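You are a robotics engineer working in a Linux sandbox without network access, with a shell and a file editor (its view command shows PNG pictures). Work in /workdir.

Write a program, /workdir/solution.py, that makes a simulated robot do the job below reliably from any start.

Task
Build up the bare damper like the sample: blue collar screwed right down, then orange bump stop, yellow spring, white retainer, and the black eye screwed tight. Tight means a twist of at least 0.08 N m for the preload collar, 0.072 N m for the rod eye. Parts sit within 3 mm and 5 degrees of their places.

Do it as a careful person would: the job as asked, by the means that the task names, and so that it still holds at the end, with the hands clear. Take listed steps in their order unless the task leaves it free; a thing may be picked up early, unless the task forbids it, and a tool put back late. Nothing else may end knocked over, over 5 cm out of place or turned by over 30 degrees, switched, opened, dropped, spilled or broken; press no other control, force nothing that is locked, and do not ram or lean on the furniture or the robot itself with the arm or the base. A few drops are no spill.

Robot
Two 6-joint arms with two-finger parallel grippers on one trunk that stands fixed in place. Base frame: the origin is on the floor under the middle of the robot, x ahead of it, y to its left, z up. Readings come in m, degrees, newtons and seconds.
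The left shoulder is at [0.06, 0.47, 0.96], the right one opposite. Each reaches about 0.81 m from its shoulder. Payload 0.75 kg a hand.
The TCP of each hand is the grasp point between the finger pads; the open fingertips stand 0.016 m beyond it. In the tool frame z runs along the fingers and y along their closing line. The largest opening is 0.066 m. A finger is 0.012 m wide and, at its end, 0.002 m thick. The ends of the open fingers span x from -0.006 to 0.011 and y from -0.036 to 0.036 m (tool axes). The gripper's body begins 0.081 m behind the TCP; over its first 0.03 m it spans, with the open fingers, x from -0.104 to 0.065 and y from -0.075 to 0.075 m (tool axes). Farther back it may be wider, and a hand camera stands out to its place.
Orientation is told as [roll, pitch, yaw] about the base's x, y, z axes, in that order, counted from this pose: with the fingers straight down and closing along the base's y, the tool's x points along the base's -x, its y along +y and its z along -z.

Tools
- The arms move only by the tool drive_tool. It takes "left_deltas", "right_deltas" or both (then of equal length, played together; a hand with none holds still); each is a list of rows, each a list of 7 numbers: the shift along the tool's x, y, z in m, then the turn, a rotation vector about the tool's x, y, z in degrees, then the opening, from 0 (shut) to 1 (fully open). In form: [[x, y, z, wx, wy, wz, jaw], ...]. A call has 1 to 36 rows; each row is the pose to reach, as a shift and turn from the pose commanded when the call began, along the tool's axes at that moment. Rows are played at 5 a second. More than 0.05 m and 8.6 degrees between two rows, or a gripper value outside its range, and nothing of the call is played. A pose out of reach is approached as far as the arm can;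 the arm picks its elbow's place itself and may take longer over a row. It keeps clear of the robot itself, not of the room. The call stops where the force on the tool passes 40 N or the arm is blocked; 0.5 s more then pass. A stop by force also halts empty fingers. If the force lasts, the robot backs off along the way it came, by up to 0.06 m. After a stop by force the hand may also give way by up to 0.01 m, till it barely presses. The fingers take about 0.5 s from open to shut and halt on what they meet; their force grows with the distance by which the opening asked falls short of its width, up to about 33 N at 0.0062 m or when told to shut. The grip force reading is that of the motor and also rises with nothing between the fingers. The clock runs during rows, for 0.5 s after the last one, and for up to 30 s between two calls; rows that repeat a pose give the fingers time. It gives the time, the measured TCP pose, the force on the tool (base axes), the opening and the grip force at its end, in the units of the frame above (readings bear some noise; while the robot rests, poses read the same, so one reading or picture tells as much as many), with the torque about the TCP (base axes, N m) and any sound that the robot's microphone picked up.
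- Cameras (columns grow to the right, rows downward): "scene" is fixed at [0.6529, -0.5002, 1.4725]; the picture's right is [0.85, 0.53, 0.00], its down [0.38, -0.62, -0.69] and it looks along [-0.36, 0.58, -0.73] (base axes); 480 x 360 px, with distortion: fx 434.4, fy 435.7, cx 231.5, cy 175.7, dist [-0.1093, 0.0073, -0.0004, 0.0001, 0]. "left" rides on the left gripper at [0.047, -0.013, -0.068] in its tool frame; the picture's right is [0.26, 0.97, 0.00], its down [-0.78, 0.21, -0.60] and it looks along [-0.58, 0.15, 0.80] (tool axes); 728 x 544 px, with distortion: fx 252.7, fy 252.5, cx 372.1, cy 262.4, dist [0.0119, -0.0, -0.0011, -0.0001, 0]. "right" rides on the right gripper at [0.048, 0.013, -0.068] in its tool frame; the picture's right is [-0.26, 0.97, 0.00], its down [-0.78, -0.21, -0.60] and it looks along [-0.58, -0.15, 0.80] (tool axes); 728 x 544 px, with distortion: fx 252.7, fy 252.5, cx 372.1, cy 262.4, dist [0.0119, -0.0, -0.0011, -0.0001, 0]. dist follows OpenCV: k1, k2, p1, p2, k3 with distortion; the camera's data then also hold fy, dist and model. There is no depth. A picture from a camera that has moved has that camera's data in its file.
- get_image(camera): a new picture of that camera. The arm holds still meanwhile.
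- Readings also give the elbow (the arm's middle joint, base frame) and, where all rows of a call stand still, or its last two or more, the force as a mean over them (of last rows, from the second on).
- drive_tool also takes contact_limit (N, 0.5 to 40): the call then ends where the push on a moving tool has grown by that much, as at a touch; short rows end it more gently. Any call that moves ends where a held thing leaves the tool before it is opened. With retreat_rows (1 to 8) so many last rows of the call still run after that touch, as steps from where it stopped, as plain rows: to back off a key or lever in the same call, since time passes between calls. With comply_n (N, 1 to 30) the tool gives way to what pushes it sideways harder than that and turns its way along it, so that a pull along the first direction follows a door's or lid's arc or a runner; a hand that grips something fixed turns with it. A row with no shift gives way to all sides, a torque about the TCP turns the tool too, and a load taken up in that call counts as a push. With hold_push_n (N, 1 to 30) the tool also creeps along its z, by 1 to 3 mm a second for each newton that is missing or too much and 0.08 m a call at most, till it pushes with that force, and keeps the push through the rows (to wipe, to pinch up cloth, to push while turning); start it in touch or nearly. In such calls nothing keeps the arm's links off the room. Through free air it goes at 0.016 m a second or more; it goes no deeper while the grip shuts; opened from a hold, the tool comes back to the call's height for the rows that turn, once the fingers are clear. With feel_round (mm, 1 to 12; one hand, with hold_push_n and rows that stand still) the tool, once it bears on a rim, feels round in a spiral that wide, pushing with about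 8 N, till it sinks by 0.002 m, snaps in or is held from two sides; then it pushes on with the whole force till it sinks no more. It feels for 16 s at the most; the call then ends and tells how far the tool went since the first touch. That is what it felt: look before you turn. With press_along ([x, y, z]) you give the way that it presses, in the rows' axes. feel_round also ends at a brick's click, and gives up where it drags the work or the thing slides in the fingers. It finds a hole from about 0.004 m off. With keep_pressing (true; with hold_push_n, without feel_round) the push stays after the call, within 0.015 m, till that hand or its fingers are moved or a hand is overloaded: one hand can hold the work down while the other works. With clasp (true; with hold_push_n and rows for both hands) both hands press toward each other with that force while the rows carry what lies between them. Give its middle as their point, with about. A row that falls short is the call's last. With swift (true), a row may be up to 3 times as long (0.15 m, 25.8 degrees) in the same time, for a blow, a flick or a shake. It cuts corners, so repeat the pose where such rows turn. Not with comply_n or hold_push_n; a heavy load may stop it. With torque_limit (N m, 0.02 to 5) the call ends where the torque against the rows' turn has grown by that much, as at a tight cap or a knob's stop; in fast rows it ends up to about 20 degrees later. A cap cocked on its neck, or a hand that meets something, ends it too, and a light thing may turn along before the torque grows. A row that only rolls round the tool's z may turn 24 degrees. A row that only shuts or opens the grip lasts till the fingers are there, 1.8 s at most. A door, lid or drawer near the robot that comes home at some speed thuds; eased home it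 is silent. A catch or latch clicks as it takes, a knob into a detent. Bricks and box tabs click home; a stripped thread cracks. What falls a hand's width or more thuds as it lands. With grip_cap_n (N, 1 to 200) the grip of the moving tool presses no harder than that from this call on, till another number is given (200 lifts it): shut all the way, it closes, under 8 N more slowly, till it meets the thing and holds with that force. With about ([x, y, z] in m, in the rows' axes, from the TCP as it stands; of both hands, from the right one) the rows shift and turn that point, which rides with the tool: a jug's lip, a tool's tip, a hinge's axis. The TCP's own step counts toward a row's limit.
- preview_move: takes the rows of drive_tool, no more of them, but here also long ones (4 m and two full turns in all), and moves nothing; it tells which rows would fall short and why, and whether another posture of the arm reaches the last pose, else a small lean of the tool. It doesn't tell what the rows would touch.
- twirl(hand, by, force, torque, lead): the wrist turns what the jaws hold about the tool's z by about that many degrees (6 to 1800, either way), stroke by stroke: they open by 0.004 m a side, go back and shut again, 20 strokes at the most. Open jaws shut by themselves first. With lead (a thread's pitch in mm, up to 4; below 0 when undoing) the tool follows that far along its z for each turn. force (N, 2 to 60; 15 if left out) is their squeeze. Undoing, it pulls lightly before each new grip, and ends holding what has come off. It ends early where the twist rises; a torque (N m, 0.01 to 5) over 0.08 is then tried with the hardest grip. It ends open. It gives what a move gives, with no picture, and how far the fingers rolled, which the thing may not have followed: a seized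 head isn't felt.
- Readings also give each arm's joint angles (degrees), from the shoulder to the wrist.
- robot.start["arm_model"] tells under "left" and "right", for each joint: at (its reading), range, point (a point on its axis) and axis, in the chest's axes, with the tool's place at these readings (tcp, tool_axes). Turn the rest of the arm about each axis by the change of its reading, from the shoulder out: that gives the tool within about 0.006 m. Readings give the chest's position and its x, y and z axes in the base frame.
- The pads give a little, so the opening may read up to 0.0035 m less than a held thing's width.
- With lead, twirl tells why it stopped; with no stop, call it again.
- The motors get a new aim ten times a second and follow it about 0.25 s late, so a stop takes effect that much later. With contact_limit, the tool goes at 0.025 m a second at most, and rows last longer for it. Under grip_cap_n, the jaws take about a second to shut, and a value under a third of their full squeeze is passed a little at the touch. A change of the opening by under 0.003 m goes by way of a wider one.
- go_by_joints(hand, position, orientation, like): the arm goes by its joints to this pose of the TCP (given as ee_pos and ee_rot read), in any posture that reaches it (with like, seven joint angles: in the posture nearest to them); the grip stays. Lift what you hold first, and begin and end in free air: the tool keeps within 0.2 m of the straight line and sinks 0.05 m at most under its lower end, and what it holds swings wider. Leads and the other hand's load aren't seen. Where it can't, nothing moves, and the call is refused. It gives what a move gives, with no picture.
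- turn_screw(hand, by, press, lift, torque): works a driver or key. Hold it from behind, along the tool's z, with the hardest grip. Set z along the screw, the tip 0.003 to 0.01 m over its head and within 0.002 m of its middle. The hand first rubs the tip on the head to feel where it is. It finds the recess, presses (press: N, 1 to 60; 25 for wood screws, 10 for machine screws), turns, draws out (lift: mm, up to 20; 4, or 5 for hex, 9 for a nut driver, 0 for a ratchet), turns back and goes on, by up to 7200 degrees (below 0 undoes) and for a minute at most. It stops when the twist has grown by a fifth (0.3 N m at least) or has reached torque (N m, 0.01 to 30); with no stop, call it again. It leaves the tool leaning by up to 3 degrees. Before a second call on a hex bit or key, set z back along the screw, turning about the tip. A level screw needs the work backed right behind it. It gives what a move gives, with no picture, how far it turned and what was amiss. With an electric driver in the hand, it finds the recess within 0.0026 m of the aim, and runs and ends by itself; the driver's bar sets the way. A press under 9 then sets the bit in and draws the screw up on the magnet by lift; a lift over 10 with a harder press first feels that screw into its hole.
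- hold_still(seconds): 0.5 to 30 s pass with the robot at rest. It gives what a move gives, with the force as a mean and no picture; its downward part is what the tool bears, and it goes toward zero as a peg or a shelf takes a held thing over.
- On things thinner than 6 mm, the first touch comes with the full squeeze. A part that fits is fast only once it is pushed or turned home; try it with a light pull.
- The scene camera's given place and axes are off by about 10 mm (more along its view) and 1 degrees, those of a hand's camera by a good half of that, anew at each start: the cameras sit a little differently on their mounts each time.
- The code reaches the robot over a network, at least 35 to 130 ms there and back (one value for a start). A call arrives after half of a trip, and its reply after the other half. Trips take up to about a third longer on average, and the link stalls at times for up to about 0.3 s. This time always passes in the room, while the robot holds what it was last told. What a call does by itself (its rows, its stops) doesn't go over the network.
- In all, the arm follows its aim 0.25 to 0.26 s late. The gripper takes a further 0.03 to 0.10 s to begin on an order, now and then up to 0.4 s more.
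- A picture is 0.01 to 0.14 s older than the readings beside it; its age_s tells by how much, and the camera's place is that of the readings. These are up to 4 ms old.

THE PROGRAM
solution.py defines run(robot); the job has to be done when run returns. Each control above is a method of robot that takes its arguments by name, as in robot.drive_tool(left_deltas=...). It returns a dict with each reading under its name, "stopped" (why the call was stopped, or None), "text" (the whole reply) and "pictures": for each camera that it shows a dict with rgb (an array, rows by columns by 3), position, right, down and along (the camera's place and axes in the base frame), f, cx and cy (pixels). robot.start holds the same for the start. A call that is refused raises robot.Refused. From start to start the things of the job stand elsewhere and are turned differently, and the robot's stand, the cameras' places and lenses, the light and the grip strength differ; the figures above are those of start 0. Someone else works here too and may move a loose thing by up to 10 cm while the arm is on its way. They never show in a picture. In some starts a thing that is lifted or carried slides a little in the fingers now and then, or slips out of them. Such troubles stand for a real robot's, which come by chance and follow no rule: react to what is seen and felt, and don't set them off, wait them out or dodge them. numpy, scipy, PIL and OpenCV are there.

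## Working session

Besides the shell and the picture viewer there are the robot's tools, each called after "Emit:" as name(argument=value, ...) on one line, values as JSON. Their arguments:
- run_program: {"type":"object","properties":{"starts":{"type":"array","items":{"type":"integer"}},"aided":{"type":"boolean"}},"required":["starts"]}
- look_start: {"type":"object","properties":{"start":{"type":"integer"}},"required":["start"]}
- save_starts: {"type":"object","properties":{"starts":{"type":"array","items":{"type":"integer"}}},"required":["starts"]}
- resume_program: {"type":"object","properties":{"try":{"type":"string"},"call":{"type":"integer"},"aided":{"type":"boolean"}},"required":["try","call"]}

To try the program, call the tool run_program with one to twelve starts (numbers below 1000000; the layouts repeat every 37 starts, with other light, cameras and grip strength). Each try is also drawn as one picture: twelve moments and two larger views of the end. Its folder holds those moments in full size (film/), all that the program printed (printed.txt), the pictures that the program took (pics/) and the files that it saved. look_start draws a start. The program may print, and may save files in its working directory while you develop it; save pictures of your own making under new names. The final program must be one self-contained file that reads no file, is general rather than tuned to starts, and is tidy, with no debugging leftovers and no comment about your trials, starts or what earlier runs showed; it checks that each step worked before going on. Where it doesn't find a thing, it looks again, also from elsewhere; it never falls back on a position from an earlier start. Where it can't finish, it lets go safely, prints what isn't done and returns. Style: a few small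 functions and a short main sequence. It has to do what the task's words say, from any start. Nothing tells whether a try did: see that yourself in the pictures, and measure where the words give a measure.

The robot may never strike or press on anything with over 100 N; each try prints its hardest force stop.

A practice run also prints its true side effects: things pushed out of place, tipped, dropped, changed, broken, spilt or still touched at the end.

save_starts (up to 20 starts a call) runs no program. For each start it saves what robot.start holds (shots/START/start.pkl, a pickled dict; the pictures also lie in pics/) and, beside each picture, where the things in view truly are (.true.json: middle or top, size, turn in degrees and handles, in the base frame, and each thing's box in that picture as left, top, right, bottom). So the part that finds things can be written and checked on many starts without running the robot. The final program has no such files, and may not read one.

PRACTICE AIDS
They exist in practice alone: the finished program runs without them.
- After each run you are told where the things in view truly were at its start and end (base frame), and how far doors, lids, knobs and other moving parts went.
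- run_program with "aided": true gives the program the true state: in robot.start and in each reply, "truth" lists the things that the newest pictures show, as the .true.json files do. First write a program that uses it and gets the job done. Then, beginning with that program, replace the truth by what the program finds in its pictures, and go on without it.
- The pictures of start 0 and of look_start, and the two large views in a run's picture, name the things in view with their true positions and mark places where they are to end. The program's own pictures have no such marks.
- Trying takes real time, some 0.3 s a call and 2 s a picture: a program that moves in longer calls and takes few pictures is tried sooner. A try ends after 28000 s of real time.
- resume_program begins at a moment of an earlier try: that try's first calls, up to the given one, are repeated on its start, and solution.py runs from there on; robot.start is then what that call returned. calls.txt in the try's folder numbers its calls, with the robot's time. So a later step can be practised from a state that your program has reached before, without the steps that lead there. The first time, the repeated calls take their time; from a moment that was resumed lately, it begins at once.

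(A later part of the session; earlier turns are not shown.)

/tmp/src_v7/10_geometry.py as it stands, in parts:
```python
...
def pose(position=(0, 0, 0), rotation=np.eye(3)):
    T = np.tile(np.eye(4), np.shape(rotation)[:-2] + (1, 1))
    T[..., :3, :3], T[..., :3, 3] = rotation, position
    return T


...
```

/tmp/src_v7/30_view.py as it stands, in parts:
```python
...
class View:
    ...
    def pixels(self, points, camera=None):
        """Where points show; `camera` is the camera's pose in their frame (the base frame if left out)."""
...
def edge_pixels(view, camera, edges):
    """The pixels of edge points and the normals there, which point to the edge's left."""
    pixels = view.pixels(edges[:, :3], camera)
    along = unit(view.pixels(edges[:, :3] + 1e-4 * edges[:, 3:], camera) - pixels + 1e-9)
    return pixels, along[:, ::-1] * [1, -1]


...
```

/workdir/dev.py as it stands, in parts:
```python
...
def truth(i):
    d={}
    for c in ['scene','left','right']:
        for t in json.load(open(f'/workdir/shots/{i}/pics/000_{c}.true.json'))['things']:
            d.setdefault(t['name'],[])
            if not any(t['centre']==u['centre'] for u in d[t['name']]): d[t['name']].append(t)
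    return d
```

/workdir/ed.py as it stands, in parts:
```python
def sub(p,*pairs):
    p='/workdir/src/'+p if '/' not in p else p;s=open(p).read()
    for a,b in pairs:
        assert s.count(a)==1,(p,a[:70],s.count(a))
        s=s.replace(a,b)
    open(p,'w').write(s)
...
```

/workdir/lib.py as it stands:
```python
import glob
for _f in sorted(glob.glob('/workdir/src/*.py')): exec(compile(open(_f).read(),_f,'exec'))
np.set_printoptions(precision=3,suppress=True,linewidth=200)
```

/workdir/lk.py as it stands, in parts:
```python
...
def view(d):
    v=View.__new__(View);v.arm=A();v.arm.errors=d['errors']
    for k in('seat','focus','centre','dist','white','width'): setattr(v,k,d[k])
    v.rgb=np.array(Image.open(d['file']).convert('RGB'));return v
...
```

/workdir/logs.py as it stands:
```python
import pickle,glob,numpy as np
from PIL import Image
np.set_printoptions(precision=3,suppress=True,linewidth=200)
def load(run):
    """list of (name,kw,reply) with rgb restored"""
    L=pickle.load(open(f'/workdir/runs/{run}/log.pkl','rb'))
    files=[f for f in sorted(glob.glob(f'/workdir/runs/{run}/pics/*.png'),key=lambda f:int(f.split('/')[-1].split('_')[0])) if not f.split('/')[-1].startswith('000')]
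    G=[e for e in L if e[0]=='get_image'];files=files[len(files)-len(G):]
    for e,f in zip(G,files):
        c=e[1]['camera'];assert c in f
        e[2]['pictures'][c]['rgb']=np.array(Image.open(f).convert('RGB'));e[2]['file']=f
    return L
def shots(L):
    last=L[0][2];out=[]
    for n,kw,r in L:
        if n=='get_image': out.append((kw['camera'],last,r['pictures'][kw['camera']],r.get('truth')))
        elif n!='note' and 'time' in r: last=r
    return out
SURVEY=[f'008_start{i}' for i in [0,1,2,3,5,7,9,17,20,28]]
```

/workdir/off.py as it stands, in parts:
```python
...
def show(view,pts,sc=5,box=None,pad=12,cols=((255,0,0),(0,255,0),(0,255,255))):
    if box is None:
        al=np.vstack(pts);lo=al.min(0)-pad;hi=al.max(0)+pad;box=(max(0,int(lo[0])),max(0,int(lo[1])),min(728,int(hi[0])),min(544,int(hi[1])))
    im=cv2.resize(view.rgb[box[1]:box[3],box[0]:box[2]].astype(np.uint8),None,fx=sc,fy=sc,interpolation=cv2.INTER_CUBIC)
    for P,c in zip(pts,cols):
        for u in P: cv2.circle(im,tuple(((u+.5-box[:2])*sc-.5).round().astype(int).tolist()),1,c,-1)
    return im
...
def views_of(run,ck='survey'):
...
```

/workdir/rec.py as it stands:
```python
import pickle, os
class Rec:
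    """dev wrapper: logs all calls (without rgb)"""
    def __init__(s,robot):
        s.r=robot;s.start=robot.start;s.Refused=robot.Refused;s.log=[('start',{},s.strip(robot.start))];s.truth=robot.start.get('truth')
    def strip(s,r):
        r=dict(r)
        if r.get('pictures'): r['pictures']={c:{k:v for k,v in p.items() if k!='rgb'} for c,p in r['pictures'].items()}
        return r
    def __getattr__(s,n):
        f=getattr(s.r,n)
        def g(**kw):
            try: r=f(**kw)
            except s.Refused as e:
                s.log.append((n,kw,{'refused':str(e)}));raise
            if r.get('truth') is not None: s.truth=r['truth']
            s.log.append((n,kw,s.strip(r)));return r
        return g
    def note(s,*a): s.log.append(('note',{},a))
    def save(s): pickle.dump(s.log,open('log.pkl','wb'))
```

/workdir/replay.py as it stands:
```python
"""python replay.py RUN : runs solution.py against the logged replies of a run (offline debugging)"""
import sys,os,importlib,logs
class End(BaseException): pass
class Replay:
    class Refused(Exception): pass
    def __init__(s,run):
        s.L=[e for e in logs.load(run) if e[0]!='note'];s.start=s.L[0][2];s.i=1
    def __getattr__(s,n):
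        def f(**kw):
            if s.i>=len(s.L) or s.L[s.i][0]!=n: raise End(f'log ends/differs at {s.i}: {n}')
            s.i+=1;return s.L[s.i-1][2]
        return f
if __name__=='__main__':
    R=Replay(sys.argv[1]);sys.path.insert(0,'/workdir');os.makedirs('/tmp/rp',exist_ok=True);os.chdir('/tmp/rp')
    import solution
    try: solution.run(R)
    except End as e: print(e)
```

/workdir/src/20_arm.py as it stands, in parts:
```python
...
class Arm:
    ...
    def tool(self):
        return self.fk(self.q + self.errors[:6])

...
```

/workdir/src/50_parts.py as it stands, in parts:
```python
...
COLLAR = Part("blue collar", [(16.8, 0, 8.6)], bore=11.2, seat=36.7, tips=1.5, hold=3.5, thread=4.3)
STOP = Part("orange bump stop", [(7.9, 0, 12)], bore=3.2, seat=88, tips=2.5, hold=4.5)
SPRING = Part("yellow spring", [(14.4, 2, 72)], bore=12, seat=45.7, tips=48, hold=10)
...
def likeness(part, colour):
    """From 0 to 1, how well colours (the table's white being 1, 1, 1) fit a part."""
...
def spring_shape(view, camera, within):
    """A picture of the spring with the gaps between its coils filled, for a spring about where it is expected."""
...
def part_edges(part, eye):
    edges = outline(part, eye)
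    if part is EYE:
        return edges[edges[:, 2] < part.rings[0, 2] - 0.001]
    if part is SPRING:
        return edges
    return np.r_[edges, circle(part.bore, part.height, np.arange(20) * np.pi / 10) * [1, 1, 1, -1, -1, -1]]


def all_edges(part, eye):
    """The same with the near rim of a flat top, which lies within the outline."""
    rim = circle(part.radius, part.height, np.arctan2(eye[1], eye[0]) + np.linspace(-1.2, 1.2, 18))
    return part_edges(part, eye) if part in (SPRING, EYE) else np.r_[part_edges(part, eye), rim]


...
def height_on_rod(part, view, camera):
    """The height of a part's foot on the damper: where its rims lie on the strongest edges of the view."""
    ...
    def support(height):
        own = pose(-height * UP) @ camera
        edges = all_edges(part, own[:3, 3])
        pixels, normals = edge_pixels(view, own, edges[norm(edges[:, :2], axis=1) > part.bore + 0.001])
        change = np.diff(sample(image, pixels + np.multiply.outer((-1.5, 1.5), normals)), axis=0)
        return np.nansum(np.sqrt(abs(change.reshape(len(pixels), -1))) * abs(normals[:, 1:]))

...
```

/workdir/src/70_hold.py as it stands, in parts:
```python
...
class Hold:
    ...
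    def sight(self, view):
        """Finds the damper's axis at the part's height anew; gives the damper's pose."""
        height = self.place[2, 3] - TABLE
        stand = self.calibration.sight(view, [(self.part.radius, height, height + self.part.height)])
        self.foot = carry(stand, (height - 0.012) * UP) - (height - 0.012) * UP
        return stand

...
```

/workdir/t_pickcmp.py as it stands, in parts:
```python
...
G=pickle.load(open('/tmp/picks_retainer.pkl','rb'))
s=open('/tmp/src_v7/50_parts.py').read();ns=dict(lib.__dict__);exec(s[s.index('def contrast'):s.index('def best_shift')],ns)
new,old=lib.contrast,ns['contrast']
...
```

Emit:
run_program(starts=[102,103,104,105,106,107,108,109], aided=true)

```text
start 102: the program ran to its end; ended at 832 s after 425 calls; force stops 0; side effects: none; picture: runs/043_start102/film.png
truly, at the start (base frame, m): bump stop middle [0.388, 0.195, 0.756], turned -114.0 degrees; coil spring middle [0.429, 0.296, 0.787], turned 160.0 degrees; spring retainer middle [0.407, -0.031, 0.754], turned 40.0 degrees; preload collar middle [0.355, 0.072, 0.754], turned 50.0 degrees; rod eye middle [0.321, -0.067, 0.765], turned 27.0 degrees; narrow model wheel middle [0.575, -0.035, 0.771], turned -40.0 degrees; wide model wheel middle [0.58, -0.14, 0.776], turned -90.0 degrees; cooling head middle [0.41, -0.355, 0.764], turned -90.0 degrees; model shock absorber middle [0.567, 0.15, 0.757], turned -90.0 degrees
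truly, at the end (base frame, m): bump stop middle [0.435, 0.06, 0.844], turned -121.0 degrees; coil spring middle [0.435, 0.06, 0.833], turned 155.0 degrees; spring retainer middle [0.435, 0.06, 0.869], turned 35.0 degrees; preload collar middle [0.435, 0.06, 0.791], turned 40.0 degrees; rod eye middle [0.435, 0.06, 0.889], turned -40.0 degrees; cooling head middle [0.41, -0.355, 0.764], turned -90.0 degrees; cylinder liner middle [0.39, -0.425, 0.755], turned -90.0 degrees; silencer middle [0.515, -0.328, 0.757], turned -90.0 degrees; wheel nut middle [0.565, 0.24, 0.78], turned -120.0 degrees; hub carrier middle [0.568, 0.286, 0.766], turned -70.0 degrees
truly, parts that move: shock absorber rod slides from 0 (shut) to 11 (open) mm: -0 at the start, -0 to -0 on the way, -0 at the end; tester switch slides from 0 (shut) to 10 (open) mm: 0 at the start, 0 to 0 on the way, 0 at the end; servo arm turns from -70 (shut) to 70 (open) degrees: 20 at the start, 20 to 20 on the way, 20 at the end; tester knob turns from 0 (shut) to 135 (open) degrees: 45 at the start, 45 to 45 on the way, 45 at the end; top desk cabinet drawer slides from 0 (shut) to 315 (open) mm: 0 at the start, 0 to 0 on the way, 0 at the end
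!! call 40 blue collar: it is not where it was hand z0.7974 T[321  33 754] y27 t0
collar T[435  60 791] y40 t0 | stop T[435  60 844] y-121 t0 | spring T[435  60 833] y155 t0 | retainer T[435  60 869] y35 t0 | eye T[435  60 889] y-40 t0

start 103: the program ran to its end; ended at 906 s after 416 calls; force stops 0; side effects: none; picture: runs/043_start103/film.png
truly, at the start (base frame, m): bump stop middle [0.366, -0.015, 0.756], turned -64.0 degrees; coil spring middle [0.501, 0.075, 0.787], turned -65.0 degrees; spring retainer middle [0.562, -0.16, 0.754], turned -142.0 degrees; preload collar middle [0.397, 0.121, 0.754], turned 164.0 degrees; rod eye middle [0.505, -0.205, 0.765], turned -178.0 degrees; wheel nut middle [0.442, 0.216, 0.78], turned -75.0 degrees; wheel nut middle [0.41, 0.247, 0.78], turned -25.0 degrees; hub carrier middle [0.445, 0.216, 0.766], turned -75.0 degrees; model shock absorber middle [0.482, 0.178, 0.757], turned -45.0 degrees; hub carrier middle [0.411, 0.25, 0.766], turned -25.0 degrees; model shock absorber middle [0.507, 0.153, 0.757], turned -45.0 degrees; shock absorber rod middle [0.5, 0.196, 0.757], slid to -0.0 (shut 0.0, open 0.011); shock absorber rod middle [0.525, 0.171, 0.757], slid to -0.0 (shut 0.0, open 0.011); tester switch middle [0.516, 0.247, 0.78], slid to 0.0 (shut 0.0, open 0.01); tester knob middle [0.541, 0.265, 0.782], turned to 45.0 degrees (shut 0.0, open 135.0); drive shaft middle [0.402, 0.345, 0.753], turned -49.0 degrees
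truly, at the end (base frame, m): bump stop middle [0.477, -0.004, 0.844], turned -33.0 degrees; coil spring middle [0.478, -0.003, 0.833], turned -89.0 degrees; spring retainer middle [0.478, -0.003, 0.869], turned -165.0 degrees; preload collar middle [0.477, -0.004, 0.791], turned 92.0 degrees; rod eye middle [0.477, -0.004, 0.889], turned 87.0 degrees; wheel nut middle [0.41, 0.247, 0.78], turned -25.0 degrees; hub carrier middle [0.411, 0.25, 0.766], turned -25.0 degrees; wheel nut middle [0.442, 0.216, 0.78], turned -75.0 degrees; hub carrier middle [0.445, 0.216, 0.766], turned -75.0 degrees; tester switch middle [0.516, 0.247, 0.78], slid to 0.0 (shut 0.0, open 0.01); model shock absorber middle [0.482, 0.178, 0.757], turned -45.0 degrees; shock absorber rod middle [0.5, 0.196, 0.757], slid to -0.0 (shut 0.0, open 0.011); servo tester middle [0.549, 0.273, 0.763], turned -45.0 degrees
truly, parts that move: shock absorber rod slides from 0 (shut) to 11 (open) mm: -0 at the start, -0 to -0 on the way, -0 at the end; tester switch slides from 0 (shut) to 10 (open) mm: 0 at the start, 0 to 0 on the way, 0 at the end; tester knob turns from 0 (shut) to 135 (open) degrees: 45 at the start, 45 to 45 on the way, 45 at the end; servo arm turns from -70 (shut) to 70 (open) degrees: 20 at the start, 20 to 20 on the way, 20 at the end
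!! call 148 orange bump stop: it is not where it was hand z0.795 T[427  49 756] y-68 t0
collar T[477  -4 791] y92 t0 | stop T[477  -4 844] y-33 t0 | spring T[478  -3 833] y-89 t0 | retainer T[478  -3 869] y-165 t0 | eye T[477  -4 889] y87 t0

start 104: the program ran to its end; ended at 888 s after 446 calls; force stops 0; side effects: none; picture: runs/043_start104/film.png
truly, at the start (base frame, m): bump stop middle [0.324, 0.05, 0.756], turned 104.0 degrees; coil spring middle [0.373, 0.101, 0.787], turned -130.0 degrees; spring retainer middle [0.359, -0.011, 0.754], turned 66.0 degrees; preload collar middle [0.463, 0.083, 0.754], turned 63.0 degrees; rod eye middle [0.393, -0.071, 0.765], turned -121.0 degrees; wheel nut middle [0.565, 0.19, 0.78], turned -120.0 degrees; hub carrier middle [0.567, 0.189, 0.766], turned -120.0 degrees; model shock absorber middle [0.567, 0.135, 0.757], turned -90.0 degrees; model shock absorber middle [0.567, 0.1, 0.757], turned -90.0 degrees; hub carrier middle [0.568, 0.236, 0.766], turned -70.0 degrees; shock absorber rod middle [0.592, 0.135, 0.757], slid to -0.0 (shut 0.0, open 0.011); shock absorber rod middle [0.592, 0.1, 0.757], slid to -0.0 (shut 0.0, open 0.011); tester switch middle [0.64, 0.16, 0.78], slid to 0.0 (shut 0.0, open 0.01); tester knob middle [0.67, 0.155, 0.782], turned to 45.0 degrees (shut 0.0, open 135.0); narrow model wheel middle [0.575, -0.085, 0.771], turned -40.0 degrees; cooling head middle [0.41, -0.405, 0.764], turned -90.0 degrees
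truly, at the end (base frame, m): bump stop middle [0.435, 0.01, 0.844], turned 103.0 degrees; coil spring middle [0.435, 0.01, 0.833], turned 90.0 degrees; spring retainer middle [0.435, 0.01, 0.869], turned -74.0 degrees; preload collar middle [0.435, 0.01, 0.791], turned -71.0 degrees; rod eye middle [0.435, 0.01, 0.889], turned 155.0 degrees; cooling head middle [0.41, -0.405, 0.764], turned -90.0 degrees; cylinder liner middle [0.39, -0.475, 0.755], turned -90.0 degrees; silencer middle [0.515, -0.378, 0.757], turned -90.0 degrees
truly, parts that move: shock absorber rod slides from 0 (shut) to 11 (open) mm: -0 at the start, -0 to -0 on the way, -0 at the end; tester switch slides from 0 (shut) to 10 (open) mm: 0 at the start, 0 to 0 on the way, 0 at the end; tester knob turns from 0 (shut) to 135 (open) degrees: 45 at the start, 45 to 45 on the way, 45 at the end; servo arm turns from -70 (shut) to 70 (open) degrees: 20 at the start, 20 to 20 on the way, 20 at the end; top desk cabinet drawer slides from 0 (shut) to 315 (open) mm: 0 at the start, 0 to 0 on the way, 0 at the end
!! call 178 orange bump stop: it is not in the fingers hand z0.9064 T[435  10 844] y103 t0
collar T[435  10 791] y-71 t0 | stop T[435  10 844] y103 t0 | spring T[435  10 833] y90 t0 | retainer T[435  10 869] y-74 t0 | eye T[435  10 889] y155 t0

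start 105: the program ran to its end; ended at 791 s after 364 calls; force stops 0; side effects: none; picture: runs/043_start105/film.png
truly, at the start (base frame, m): bump stop middle [0.387, 0.051, 0.756], turned -25.0 degrees; coil spring middle [0.507, 0.126, 0.787], turned 87.0 degrees; spring retainer middle [0.491, -0.01, 0.754], turned -90.0 degrees; preload collar middle [0.443, -0.087, 0.754], turned 5.0 degrees; rod eye middle [0.429, -0.128, 0.765], turned -8.0 degrees; wheel nut middle [0.665, 0.085, 0.78], turned -70.0 degrees; hub carrier middle [0.668, 0.086, 0.766], turned -70.0 degrees; hub carrier middle [0.667, 0.039, 0.766], turned -120.0 degrees; model shock absorber middle [0.667, -0.015, 0.757], turned -90.0 degrees
truly, at the end (base frame, m): bump stop middle [0.535, -0.14, 0.844], turned -22.0 degrees; coil spring middle [0.535, -0.14, 0.833], turned 42.0 degrees; spring retainer middle [0.535, -0.14, 0.869], turned -135.0 degrees; preload collar middle [0.535, -0.14, 0.791], turned -34.0 degrees; rod eye middle [0.535, -0.14, 0.889], turned -121.0 degrees; cooling head middle [0.51, -0.555, 0.764], turned -90.0 degrees
truly, parts that move: shock absorber rod slides from 0 (shut) to 11 (open) mm: -0 at the start, -0 to -0 on the way, -0 at the end; tester switch slides from 0 (shut) to 10 (open) mm: 0 at the start, 0 to 0 on the way, 0 at the end; tester knob turns from 0 (shut) to 135 (open) degrees: 45 at the start, 45 to 45 on the way, 45 at the end; top desk cabinet drawer slides from 0 (shut) to 315 (open) mm: 0 at the start, 0 to 0 on the way, 0 at the end
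collar T[ 535 -140  791] y-34 t0 | stop T[ 535 -140  844] y-22 t0 | spring T[ 535 -140  833] y42 t0 | retainer T[ 535 -140  869] y-135 t0 | eye T[ 535 -140  889] y-121 t0

start 106: the program ran to its end; ended at 775 s after 382 calls; force stops 0; side effects: none; picture: runs/043_start106/film.png
truly, at the start (base frame, m): bump stop middle [0.299, 0.075, 0.756], turned -36.0 degrees; coil spring middle [0.409, 0.264, 0.787], turned -94.0 degrees; spring retainer middle [0.317, -0.006, 0.754], turned 158.0 degrees; preload collar middle [0.461, 0.181, 0.754], turned -6.0 degrees; rod eye middle [0.347, -0.179, 0.765], turned 21.0 degrees; wide model wheel middle [0.58, -0.14, 0.776], turned -90.0 degrees; wheel nut middle [0.565, 0.24, 0.78], turned -120.0 degrees; narrow model wheel middle [0.575, -0.035, 0.771], turned -40.0 degrees; cooling head middle [0.41, -0.355, 0.764], turned -90.0 degrees; hub carrier middle [0.568, 0.238, 0.766], turned -120.0 degrees; hub carrier middle [0.568, 0.286, 0.766], turned -70.0 degrees; model shock absorber middle [0.567, 0.185, 0.757], turned -90.0 degrees; model shock absorber middle [0.567, 0.15, 0.757], turned -90.0 degrees; silencer middle [0.515, -0.328, 0.757], turned -90.0 degrees; shock absorber rod middle [0.592, 0.185, 0.757], slid to -0.0 (shut 0.0, open 0.011); shock absorber rod middle [0.592, 0.15, 0.757], slid to -0.0 (shut 0.0, open 0.011)
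truly, at the end (base frame, m): bump stop middle [0.435, 0.06, 0.844], turned 94.0 degrees; coil spring middle [0.435, 0.06, 0.833], turned -99.0 degrees; spring retainer middle [0.435, 0.06, 0.869], turned 169.0 degrees; preload collar middle [0.435, 0.06, 0.791], turned -63.0 degrees; rod eye middle [0.435, 0.06, 0.889], turned -52.0 degrees; cooling head middle [0.41, -0.355, 0.764], turned -90.0 degrees; cylinder liner middle [0.39, -0.425, 0.755], turned -90.0 degrees; silencer middle [0.515, -0.328, 0.757], turned -90.0 degrees; wheel nut middle [0.565, 0.24, 0.78], turned -120.0 degrees; hub carrier middle [0.568, 0.286, 0.766], turned -70.0 degrees
truly, parts that move: shock absorber rod slides from 0 (shut) to 11 (open) mm: -0 at the start, -0 to -0 on the way, -0 at the end; tester switch slides from 0 (shut) to 10 (open) mm: 0 at the start, 0 to 0 on the way, 0 at the end; servo arm turns from -70 (shut) to 70 (open) degrees: 20 at the start, 20 to 20 on the way, 20 at the end; tester knob turns from 0 (shut) to 135 (open) degrees: 45 at the start, 45 to 45 on the way, 45 at the end; top desk cabinet drawer slides from 0 (shut) to 315 (open) mm: 0 at the start, 0 to 0 on the way, 0 at the end
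collar T[435  60 791] y-63 t0 | stop T[435  60 844] y94 t0 | spring T[435  60 833] y-99 t0 | retainer T[435  60 869] y169 t0 | eye T[435  60 889] y-52 t0

start 107: the program ran to its end; ended at 915 s after 445 calls; force stops 0; side effects: none; picture: runs/043_start107/film.png
truly, at the start (base frame, m): bump stop middle [0.418, -0.033, 0.756], turned -161.0 degrees; coil spring middle [0.479, 0.113, 0.787], turned -132.0 degrees; spring retainer middle [0.373, -0.217, 0.754], turned 172.0 degrees; preload collar middle [0.509, -0.031, 0.754], turned 117.0 degrees; rod eye middle [0.318, -0.224, 0.765], turned -119.0 degrees; wheel nut middle [0.565, 0.085, 0.78], turned -70.0 degrees; wheel nut middle [0.565, 0.04, 0.78], turned -120.0 degrees; hub carrier middle [0.568, 0.086, 0.766], turned -70.0 degrees; hub carrier middle [0.567, 0.039, 0.766], turned -120.0 degrees; model shock absorber middle [0.567, -0.015, 0.757], turned -90.0 degrees; model shock absorber middle [0.567, -0.05, 0.757], turned -90.0 degrees; shock absorber rod middle [0.592, -0.015, 0.757], slid to -0.0 (shut 0.0, open 0.011); tester switch middle [0.64, 0.01, 0.78], slid to 0.0 (shut 0.0, open 0.01); shock absorber rod middle [0.592, -0.05, 0.757], slid to -0.0 (shut 0.0, open 0.011); narrow model wheel middle [0.575, -0.235, 0.771], turned -40.0 degrees; drive shaft middle [0.628, 0.16, 0.753], turned -94.0 degrees
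truly, at the end (base frame, m): bump stop middle [0.435, -0.14, 0.844], turned -169.0 degrees; coil spring middle [0.435, -0.141, 0.833], turned -152.0 degrees; spring retainer middle [0.435, -0.14, 0.869], turned 6.0 degrees; preload collar middle [0.435, -0.14, 0.791], turned 79.0 degrees; rod eye middle [0.435, -0.14, 0.889], turned 34.0 degrees; cooling head middle [0.41, -0.555, 0.764], turned -90.0 degrees; cylinder liner middle [0.39, -0.625, 0.755], turned -90.0 degrees; silencer middle [0.515, -0.528, 0.757], turned -90.0 degrees; wide model wheel middle [0.58, -0.34, 0.776], turned -90.0 degrees; narrow model wheel middle [0.575, -0.235, 0.771], turned -40.0 degrees
truly, parts that move: shock absorber rod slides from 0 (shut) to 11 (open) mm: -0 at the start, -0 to -0 on the way, -0 at the end; tester switch slides from 0 (shut) to 10 (open) mm: 0 at the start, 0 to 0 on the way, 0 at the end; tester knob turns from 0 (shut) to 135 (open) degrees: 45 at the start, 45 to 45 on the way, 45 at the end; servo arm turns from -70 (shut) to 70 (open) degrees: 20 at the start, 20 to 20 on the way, 20 at the end; top desk cabinet drawer slides from 0 (shut) to 315 (open) mm: 0 at the start, 0 to 0 on the way, 0 at the end; second desk cabinet drawer slides from 0 (shut) to 315 (open) mm: 0 at the start, 0 to 0 on the way, 0 at the end
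!! call 245 white retainer: it is not where it was hand z0.7976 T[ 303 -159  754] y170 t0
collar T[ 435 -140  791] y79 t0 | stop T[ 435 -140  844] y-169 t0 | spring T[ 435 -141  833] y-152 t0 | retainer T[ 435 -140  869] y6 t0 | eye T[ 435 -140  889] y34 t0

start 108: the program ran to its end; ended at 717 s after 339 calls; force stops 0; side effects: none; picture: runs/043_start108/film.png
truly, at the start (base frame, m): bump stop middle [0.442, -0.038, 0.756], turned -126.0 degrees; coil spring middle [0.409, 0.037, 0.787], turned -10.0 degrees; spring retainer middle [0.35, -0.202, 0.754], turned 43.0 degrees; preload collar middle [0.374, -0.066, 0.754], turned -7.0 degrees; rod eye middle [0.291, -0.208, 0.765], turned 43.0 degrees; wheel nut middle [0.565, 0.04, 0.78], turned -120.0 degrees; hub carrier middle [0.567, 0.038, 0.766], turned -120.0 degrees; hub carrier middle [0.568, 0.086, 0.766], turned -70.0 degrees; model shock absorber middle [0.567, -0.015, 0.757], turned -90.0 degrees; model shock absorber middle [0.567, -0.05, 0.757], turned -90.0 degrees; shock absorber rod middle [0.592, -0.015, 0.757], slid to -0.0 (shut 0.0, open 0.011); shock absorber rod middle [0.592, -0.05, 0.757], slid to -0.0 (shut 0.0, open 0.011); narrow model wheel middle [0.575, -0.235, 0.771], turned -40.0 degrees; tester switch middle [0.64, 0.01, 0.78], slid to 0.0 (shut 0.0, open 0.01); wide model wheel middle [0.58, -0.34, 0.776], turned -90.0 degrees
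truly, at the end (base frame, m): bump stop middle [0.435, -0.14, 0.844], turned -64.0 degrees; coil spring middle [0.435, -0.14, 0.833], turned -19.0 degrees; spring retainer middle [0.435, -0.14, 0.869], turned 97.0 degrees; preload collar middle [0.435, -0.14, 0.791], turned -3.0 degrees; rod eye middle [0.435, -0.14, 0.889], turned -99.0 degrees; cooling head middle [0.41, -0.555, 0.764], turned -90.0 degrees; cylinder liner middle [0.39, -0.625, 0.755], turned -90.0 degrees; silencer middle [0.515, -0.528, 0.757], turned -90.0 degrees; wide model wheel middle [0.58, -0.34, 0.776], turned -90.0 degrees
truly, parts that move: shock absorber rod slides from 0 (shut) to 11 (open) mm: -0 at the start, -0 to -0 on the way, -0 at the end; tester switch slides from 0 (shut) to 10 (open) mm: 0 at the start, 0 to 0 on the way, 0 at the end; tester knob turns from 0 (shut) to 135 (open) degrees: 45 at the start, 45 to 45 on the way, 45 at the end; servo arm turns from -70 (shut) to 70 (open) degrees: 20 at the start, 20 to 20 on the way, 20 at the end; top desk cabinet drawer slides from 0 (shut) to 315 (open) mm: 0 at the start, 0 to 0 on the way, 0 at the end; second desk cabinet drawer slides from 0 (shut) to 315 (open) mm: 0 at the start, 0 to 0 on the way, 0 at the end
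collar T[ 435 -140  791] y-3 t0 | stop T[ 435 -140  844] y-64 t0 | spring T[ 435 -140  833] y-19 t0 | retainer T[ 435 -140  869] y97 t0 | eye T[ 435 -140  889] y-99 t0

start 109: the program ran to its end; ended at 763 s after 381 calls; force stops 0; side effects: none; picture: runs/043_start109/film.png
truly, at the start (base frame, m): bump stop middle [0.439, 0.016, 0.756], turned -103.0 degrees; coil spring middle [0.495, 0.05, 0.787], turned -14.0 degrees; spring retainer middle [0.367, -0.18, 0.754], turned -76.0 degrees; preload collar middle [0.492, -0.009, 0.754], turned -107.0 degrees; rod eye middle [0.371, -0.322, 0.765], turned 34.0 degrees; narrow model wheel middle [0.625, -0.185, 0.771], turned -40.0 degrees; wide model wheel middle [0.63, -0.29, 0.776], turned -90.0 degrees; cooling head middle [0.46, -0.505, 0.764], turned -90.0 degrees; model shock absorber middle [0.617, 0.035, 0.757], turned -90.0 degrees; model shock absorber middle [0.617, 0.0, 0.757], turned -90.0 degrees; hub carrier middle [0.617, 0.089, 0.766], turned -120.0 degrees; hub carrier middle [0.618, 0.136, 0.766], turned -70.0 degrees
truly, at the end (base frame, m): bump stop middle [0.485, -0.09, 0.844], turned -83.0 degrees; coil spring middle [0.485, -0.09, 0.833], turned -37.0 degrees; spring retainer middle [0.485, -0.09, 0.869], turned -140.0 degrees; preload collar middle [0.485, -0.09, 0.791], turned -38.0 degrees; rod eye middle [0.485, -0.09, 0.889], turned 12.0 degrees; cooling head middle [0.46, -0.505, 0.764], turned -90.0 degrees; silencer middle [0.565, -0.478, 0.757], turned -90.0 degrees
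truly, parts that move: shock absorber rod slides from 0 (shut) to 11 (open) mm: -0 at the start, -0 to -0 on the way, -0 at the end; tester switch slides from 0 (shut) to 10 (open) mm: 0 at the start, 0 to 0 on the way, 0 at the end; tester knob turns from 0 (shut) to 135 (open) degrees: 45 at the start, 45 to 45 on the way, 45 at the end; servo arm turns from -70 (shut) to 70 (open) degrees: 20 at the start, 20 to 20 on the way, 20 at the end; top desk cabinet drawer slides from 0 (shut) to 315 (open) mm: 0 at the start, 0 to 0 on the way, 0 at the end; second desk cabinet drawer slides from 0 (shut) to 315 (open) mm: 0 at the start, 0 to 0 on the way, 0 at the end
collar T[485 -90 791] y-38 t0 | stop T[485 -90 844] y-83 t0 | spring T[485 -90 833] y-37 t0 | retainer T[485 -90 869] y-140 t0 | eye T[485 -90 889] y12 t0
```

```bash
cd /workdir; grep -v -E 'stroke|stock' runs/043_start104/dbg.txt | sed -n '/orange bump stop plan/,/yellow spring plan/p' | cut -c1-170 | head -40; cat t_total.py; python t_total.py runs/043* 2>&1 | tail -12
```

```text
orange bump stop plan 0.23 left 25 -43 [-126.   24.]
  place [1.] E[-2.6  1.5  0.1] t0/0
  place [1. 1.] E[-2.3  1.5 -0.6] t0/0
  place [1. 1. 1.] E[-2.4  1.5 -0.4] t0/0
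  grip [-1.   0.9 -0.7 -6.  -5.9 -5.3] 0.0153
  in hand 1.1 [0.3 0.6 1.1] 0.4 E[-2.3  1.6  0.1] t1/1
  in hand -0.4 [-0.9 -0.2  0.5] 1.0 E[-3.   2.   0.4] t0/0
  peck [0. 0.] [  0.4   0.1 138.4] [ -0.4   0.2 131.3]
  peck [0. 0.] [  0.4   0.1 138.4] [ -0.6   0.1 127.5]
  sway 1.1 [  0.2   0.1 126.9] T[435  10 883] y74 t0
  twist [ -0.2  -0.8 110.7] [-6.2, 9.0, 1.3] T[435  10 867] y104 t1 T[373 101 787] y-130 t0
  down [-0.  -0.9 94.6] T[435  10 851] y104 t1
  seen True 44.3 6.6 T[435  10 844] y103 t0
The orange bump stop: it is not in the fingers.
!! call 178 orange bump stop: it is not in the fingers hand z0.9064 T[435  10 844] y103 t0
orange bump stop plan 0.0 left 25 None [-126.   24.]
  down [ 0.5 -0.8 87.5] T[435  10 844] y103 t0
  seen True -0.5 -0.5 T[435  10 844] y103 t0
yellow spring plan 0.12 left 25 -50 [-116.   14.]
import sys,pickle,numpy as np,os
for run in sys.argv[1:]:
    L=pickle.load(open(f'{run}/log.pkl','rb'));o=[]
    for part,zmax,zmin in (('preload collar',.7975,.785),('rod eye',.8955,.885)):
        tot=None;prev=None;marks=[];g=0
        for name,kw,r in L[1:]:
            if name!='drive_tool' or 'refused' in r: continue
            h='left' if 'left_deltas' in kw else 'right'
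            t=[t for t in r.get('truth') or [] if t['name']==part]
            if not t: continue
            t=t[0]
            if tot is not None:
                d=(prev-t['yaw']+60)%360-60;tot+=d
                if 'torque_limit' in kw:
                    marks.append('%d%s'%(tot,('s' if kw['torque_limit']<.1 else 'S') if r['stopped'] else '' if kw['torque_limit']<.1 else 'f'));g=r[h+'_gripper_force']
            elif 'torque_limit' in kw and zmin<t['centre'][2]<zmax:
                tot=(prev-t['yaw']+60)%360-60
            prev=t['yaw']
        o.append(' '.join(marks[-6:]).ljust(36)+f' g{g:.0f}')
    print(os.path.basename(run).ljust(12),' | '.join(o))
043_start102 1440f 1440f 1440f 1440f 1439f 1440S  g27 | 1510f 1518f 1519f 1518f 1518f 1523S  g27
043_start103 1500s 1500f 1500f 1500f 1500f 1500S  g33 | 1497s 1516f 1542f 1544f 1549f 1550S  g33
043_start104 1431f 1432S 1440f 1426f 1440f 1440S  g34 | 1473f 1476S 1512f 1492f 1511f 1519S  g34
043_start105 1441f 1441f 1441S 1425f 1441f 1441S  g33 | 1479f 1495f 1497S 1477f 1500f 1509S  g33
043_start106 1440S 1440f 1440f 1440f 1440f 1440S  g27 | 1494S 1504f 1504f 1489f 1513f 1527S  g27
043_start107 1492S 1492f 1492f 1492f 1492f 1492f  g27 | 1560S 1570f 1571f 1570f 1570f 1590f  g27
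043_start108 1440S 1440S 1440S 1437f 1440f 1440f  g33 | 1504S 1505S 1506S 1484f 1510f 1533f  g33
043_start109 1440f 1440f 1440f 1430f 1440S 1440S  g33 | 1515f 1517f 1516f 1506f 1517S 1521S  g33
```

```bash
cd /workdir && python - <<'E'
import glob,re,numpy as np
H={791:0,844:1,833:2,869:3,870:3,889:4}
rows=[]
for f in sorted(glob.glob('runs/0[34]*/dbg.txt')):
    part=None
    for l in open(f):
        m=re.match(r'(.*) plan ',l)
        if m and m[1]!='head': part=m[1]
        m=re.match(r'  seen (\w+) (\S+) (\S+) T\[\s*(-?\d+)\s+(-?\d+)\s+(\d+)\]',l)
        if m: rows.append((f[5:-8],part,m[1],float(m[2]),float(m[3]),int(m[6])))
Z={'blue collar':791,'orange bump stop':844,'yellow spring':833,'white retainer':869.3,'black rod eye':889}
for p in Z:
    e=np.array([r[3]-(r[5]-Z[p]) for r in rows if r[1]==p]);print(p,len(e),np.percentile(e,[0,5,50,95,100]).round(1))
for r in rows:
    if abs(r[3]-(r[5]-Z[r[1]]))>1.8 or r[5]-Z[r[1]]>1.2 or r[2]!='True': print(r)
E
ls runs/043_start104/pics | grep png | sed -n 27,36p | tr '\n' ' '
```

```text
blue collar 24 [-1.5 -1.5 -0.5  0.7  1.3]
orange bump stop 25 [-1.5 -1.5 -0.8 -0.5 44.3]
yellow spring 24 [-2.  -1.9  0.   1.   1.3]
white retainer 24 [-1.5 -1.  -0.   0.8  0.8]
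black rod eye 24 [-1.8 -1.5 -0.8  0.   0.3]
('036_start94', 'yellow spring', 'True', -2.0, 0.5, 833)
('043_start104', 'orange bump stop', 'True', 44.3, 6.6, 844)
('043_start108', 'yellow spring', 'True', -2.0, -0.1, 833)
086_right.png 091_right.png 094_right.png 175_right.png 182_left.png 185_left.png 187_left.png 192_left.png 197_left.png 210_left.png 
```

```bash
cd /workdir && python - <<'E'
import sys;sys.argv=['t_x']
from off import *
import harness
b,vs=views_of('043_start104')
v=[v for v in vs if v.n<178][-1];print(v.file,v.n)
stand=b.calibration.sight(v,[(STOP.radius,0.088,0.1)]);cam=inv(stand)@v.camera
P=[v.pixels(all_edges(STOP,(pose(-h*UP)@cam)[:3,3])[:,:3],pose(-h*UP)@cam) for h in (0.088,0.1323)]
cv2.imwrite('/tmp/m.png',show(v,P,sc=4,pad=40)[...,::-1]);print(height_on_rod(STOP,v,cam),cam[:3,3])
E
```

```text
/workdir/runs/043_start104/pics/210_left.png 175
0.13225000000000003 [-0.061  0.014  0.144]
```

View /tmp/m.png

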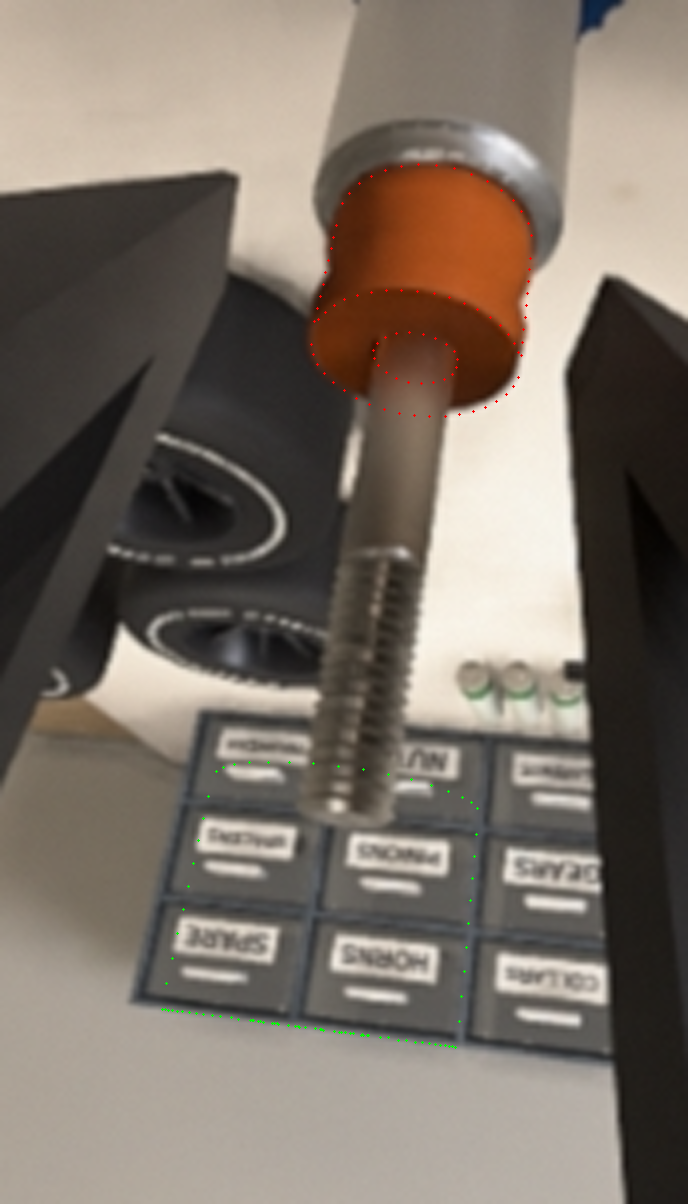

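```bash
cd /workdir && python - <<'E'
from ed import sub
sub('50_parts.py',("""    if part is SPRING:
        image = spring_shape(view, pose(-part.seat * UP) @ camera, 0.01)[..., None]
    else:
        image = np.dstack([view.colour, likeness(part, view.colour)])
""","""    own = spring_shape(view, pose(-part.seat * UP) @ camera, 0.01) if part is SPRING else likeness(part, view.colour)
    image = np.dstack([own] if part in (SPRING, STOP) else [own, view.colour])
"""),("""        own = pose(-height * UP) @ camera
        edges = all_edges(part, own[:3, 3])
        pixels, normals = edge_pixels(view, own, edges[""","""        seen = pose(-height * UP) @ camera
        edges = all_edges(part, seen[:3, 3])
        pixels, normals = edge_pixels(view, seen, edges["""))
E
cat > t_seen.py <<'E'
from off import *
import harness,glob,os
out=[]
for run in sorted(glob.glob('runs/03[0-7]*')+glob.glob('runs/04[2-9]*')):
    run=os.path.basename(run)
    try: b,vs=views_of(run)
    except Exception as e: continue
    b.calibration.covers[0].append((COLLAR.radius,COLLAR.seat,COLLAR.seat+COLLAR.height))
    for v in vs[16:]:
        t=v.truth.get('bump stop');s=v.truth.get('coil spring')
        if t and s and s['centre'][2]<.8 and t['centre'][2]>.84 and norm(v.tool[:3,3]-t['centre'])<0.03 and v.width>0.02:
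            stand=b.calibration.sight(v,[(STOP.radius,0.088,0.1)])
            out.append(height_on_rod(STOP,v,inv(stand)@v.camera)*1000-(t['centre'][2]*1000-756))
print(len(out),np.sort(out).round(1))
E
python t_seen.py
```

```text
60 [-1.8 -1.5 -1.5 -1.5 -1.2 -1.2 -1.2 -1.2 -1.2 -1.2 -1.2 -1.2 -1.2 -1.2 -1.2 -1.2 -1.  -1.  -1.  -1.  -1.  -1.  -1.  -1.  -1.  -1.  -1.  -1.  -1.  -1.  -1.  -1.  -1.  -0.8 -0.8 -0.8 -0.8 -0.8 -0.8
 -0.8 -0.8 -0.8 -0.8 -0.8 -0.8 -0.8 -0.8 -0.8 -0.8 -0.8 -0.8 -0.8 -0.8 -0.8 -0.8 -0.8 -0.5 -0.5 -0.5 -0.5]
```

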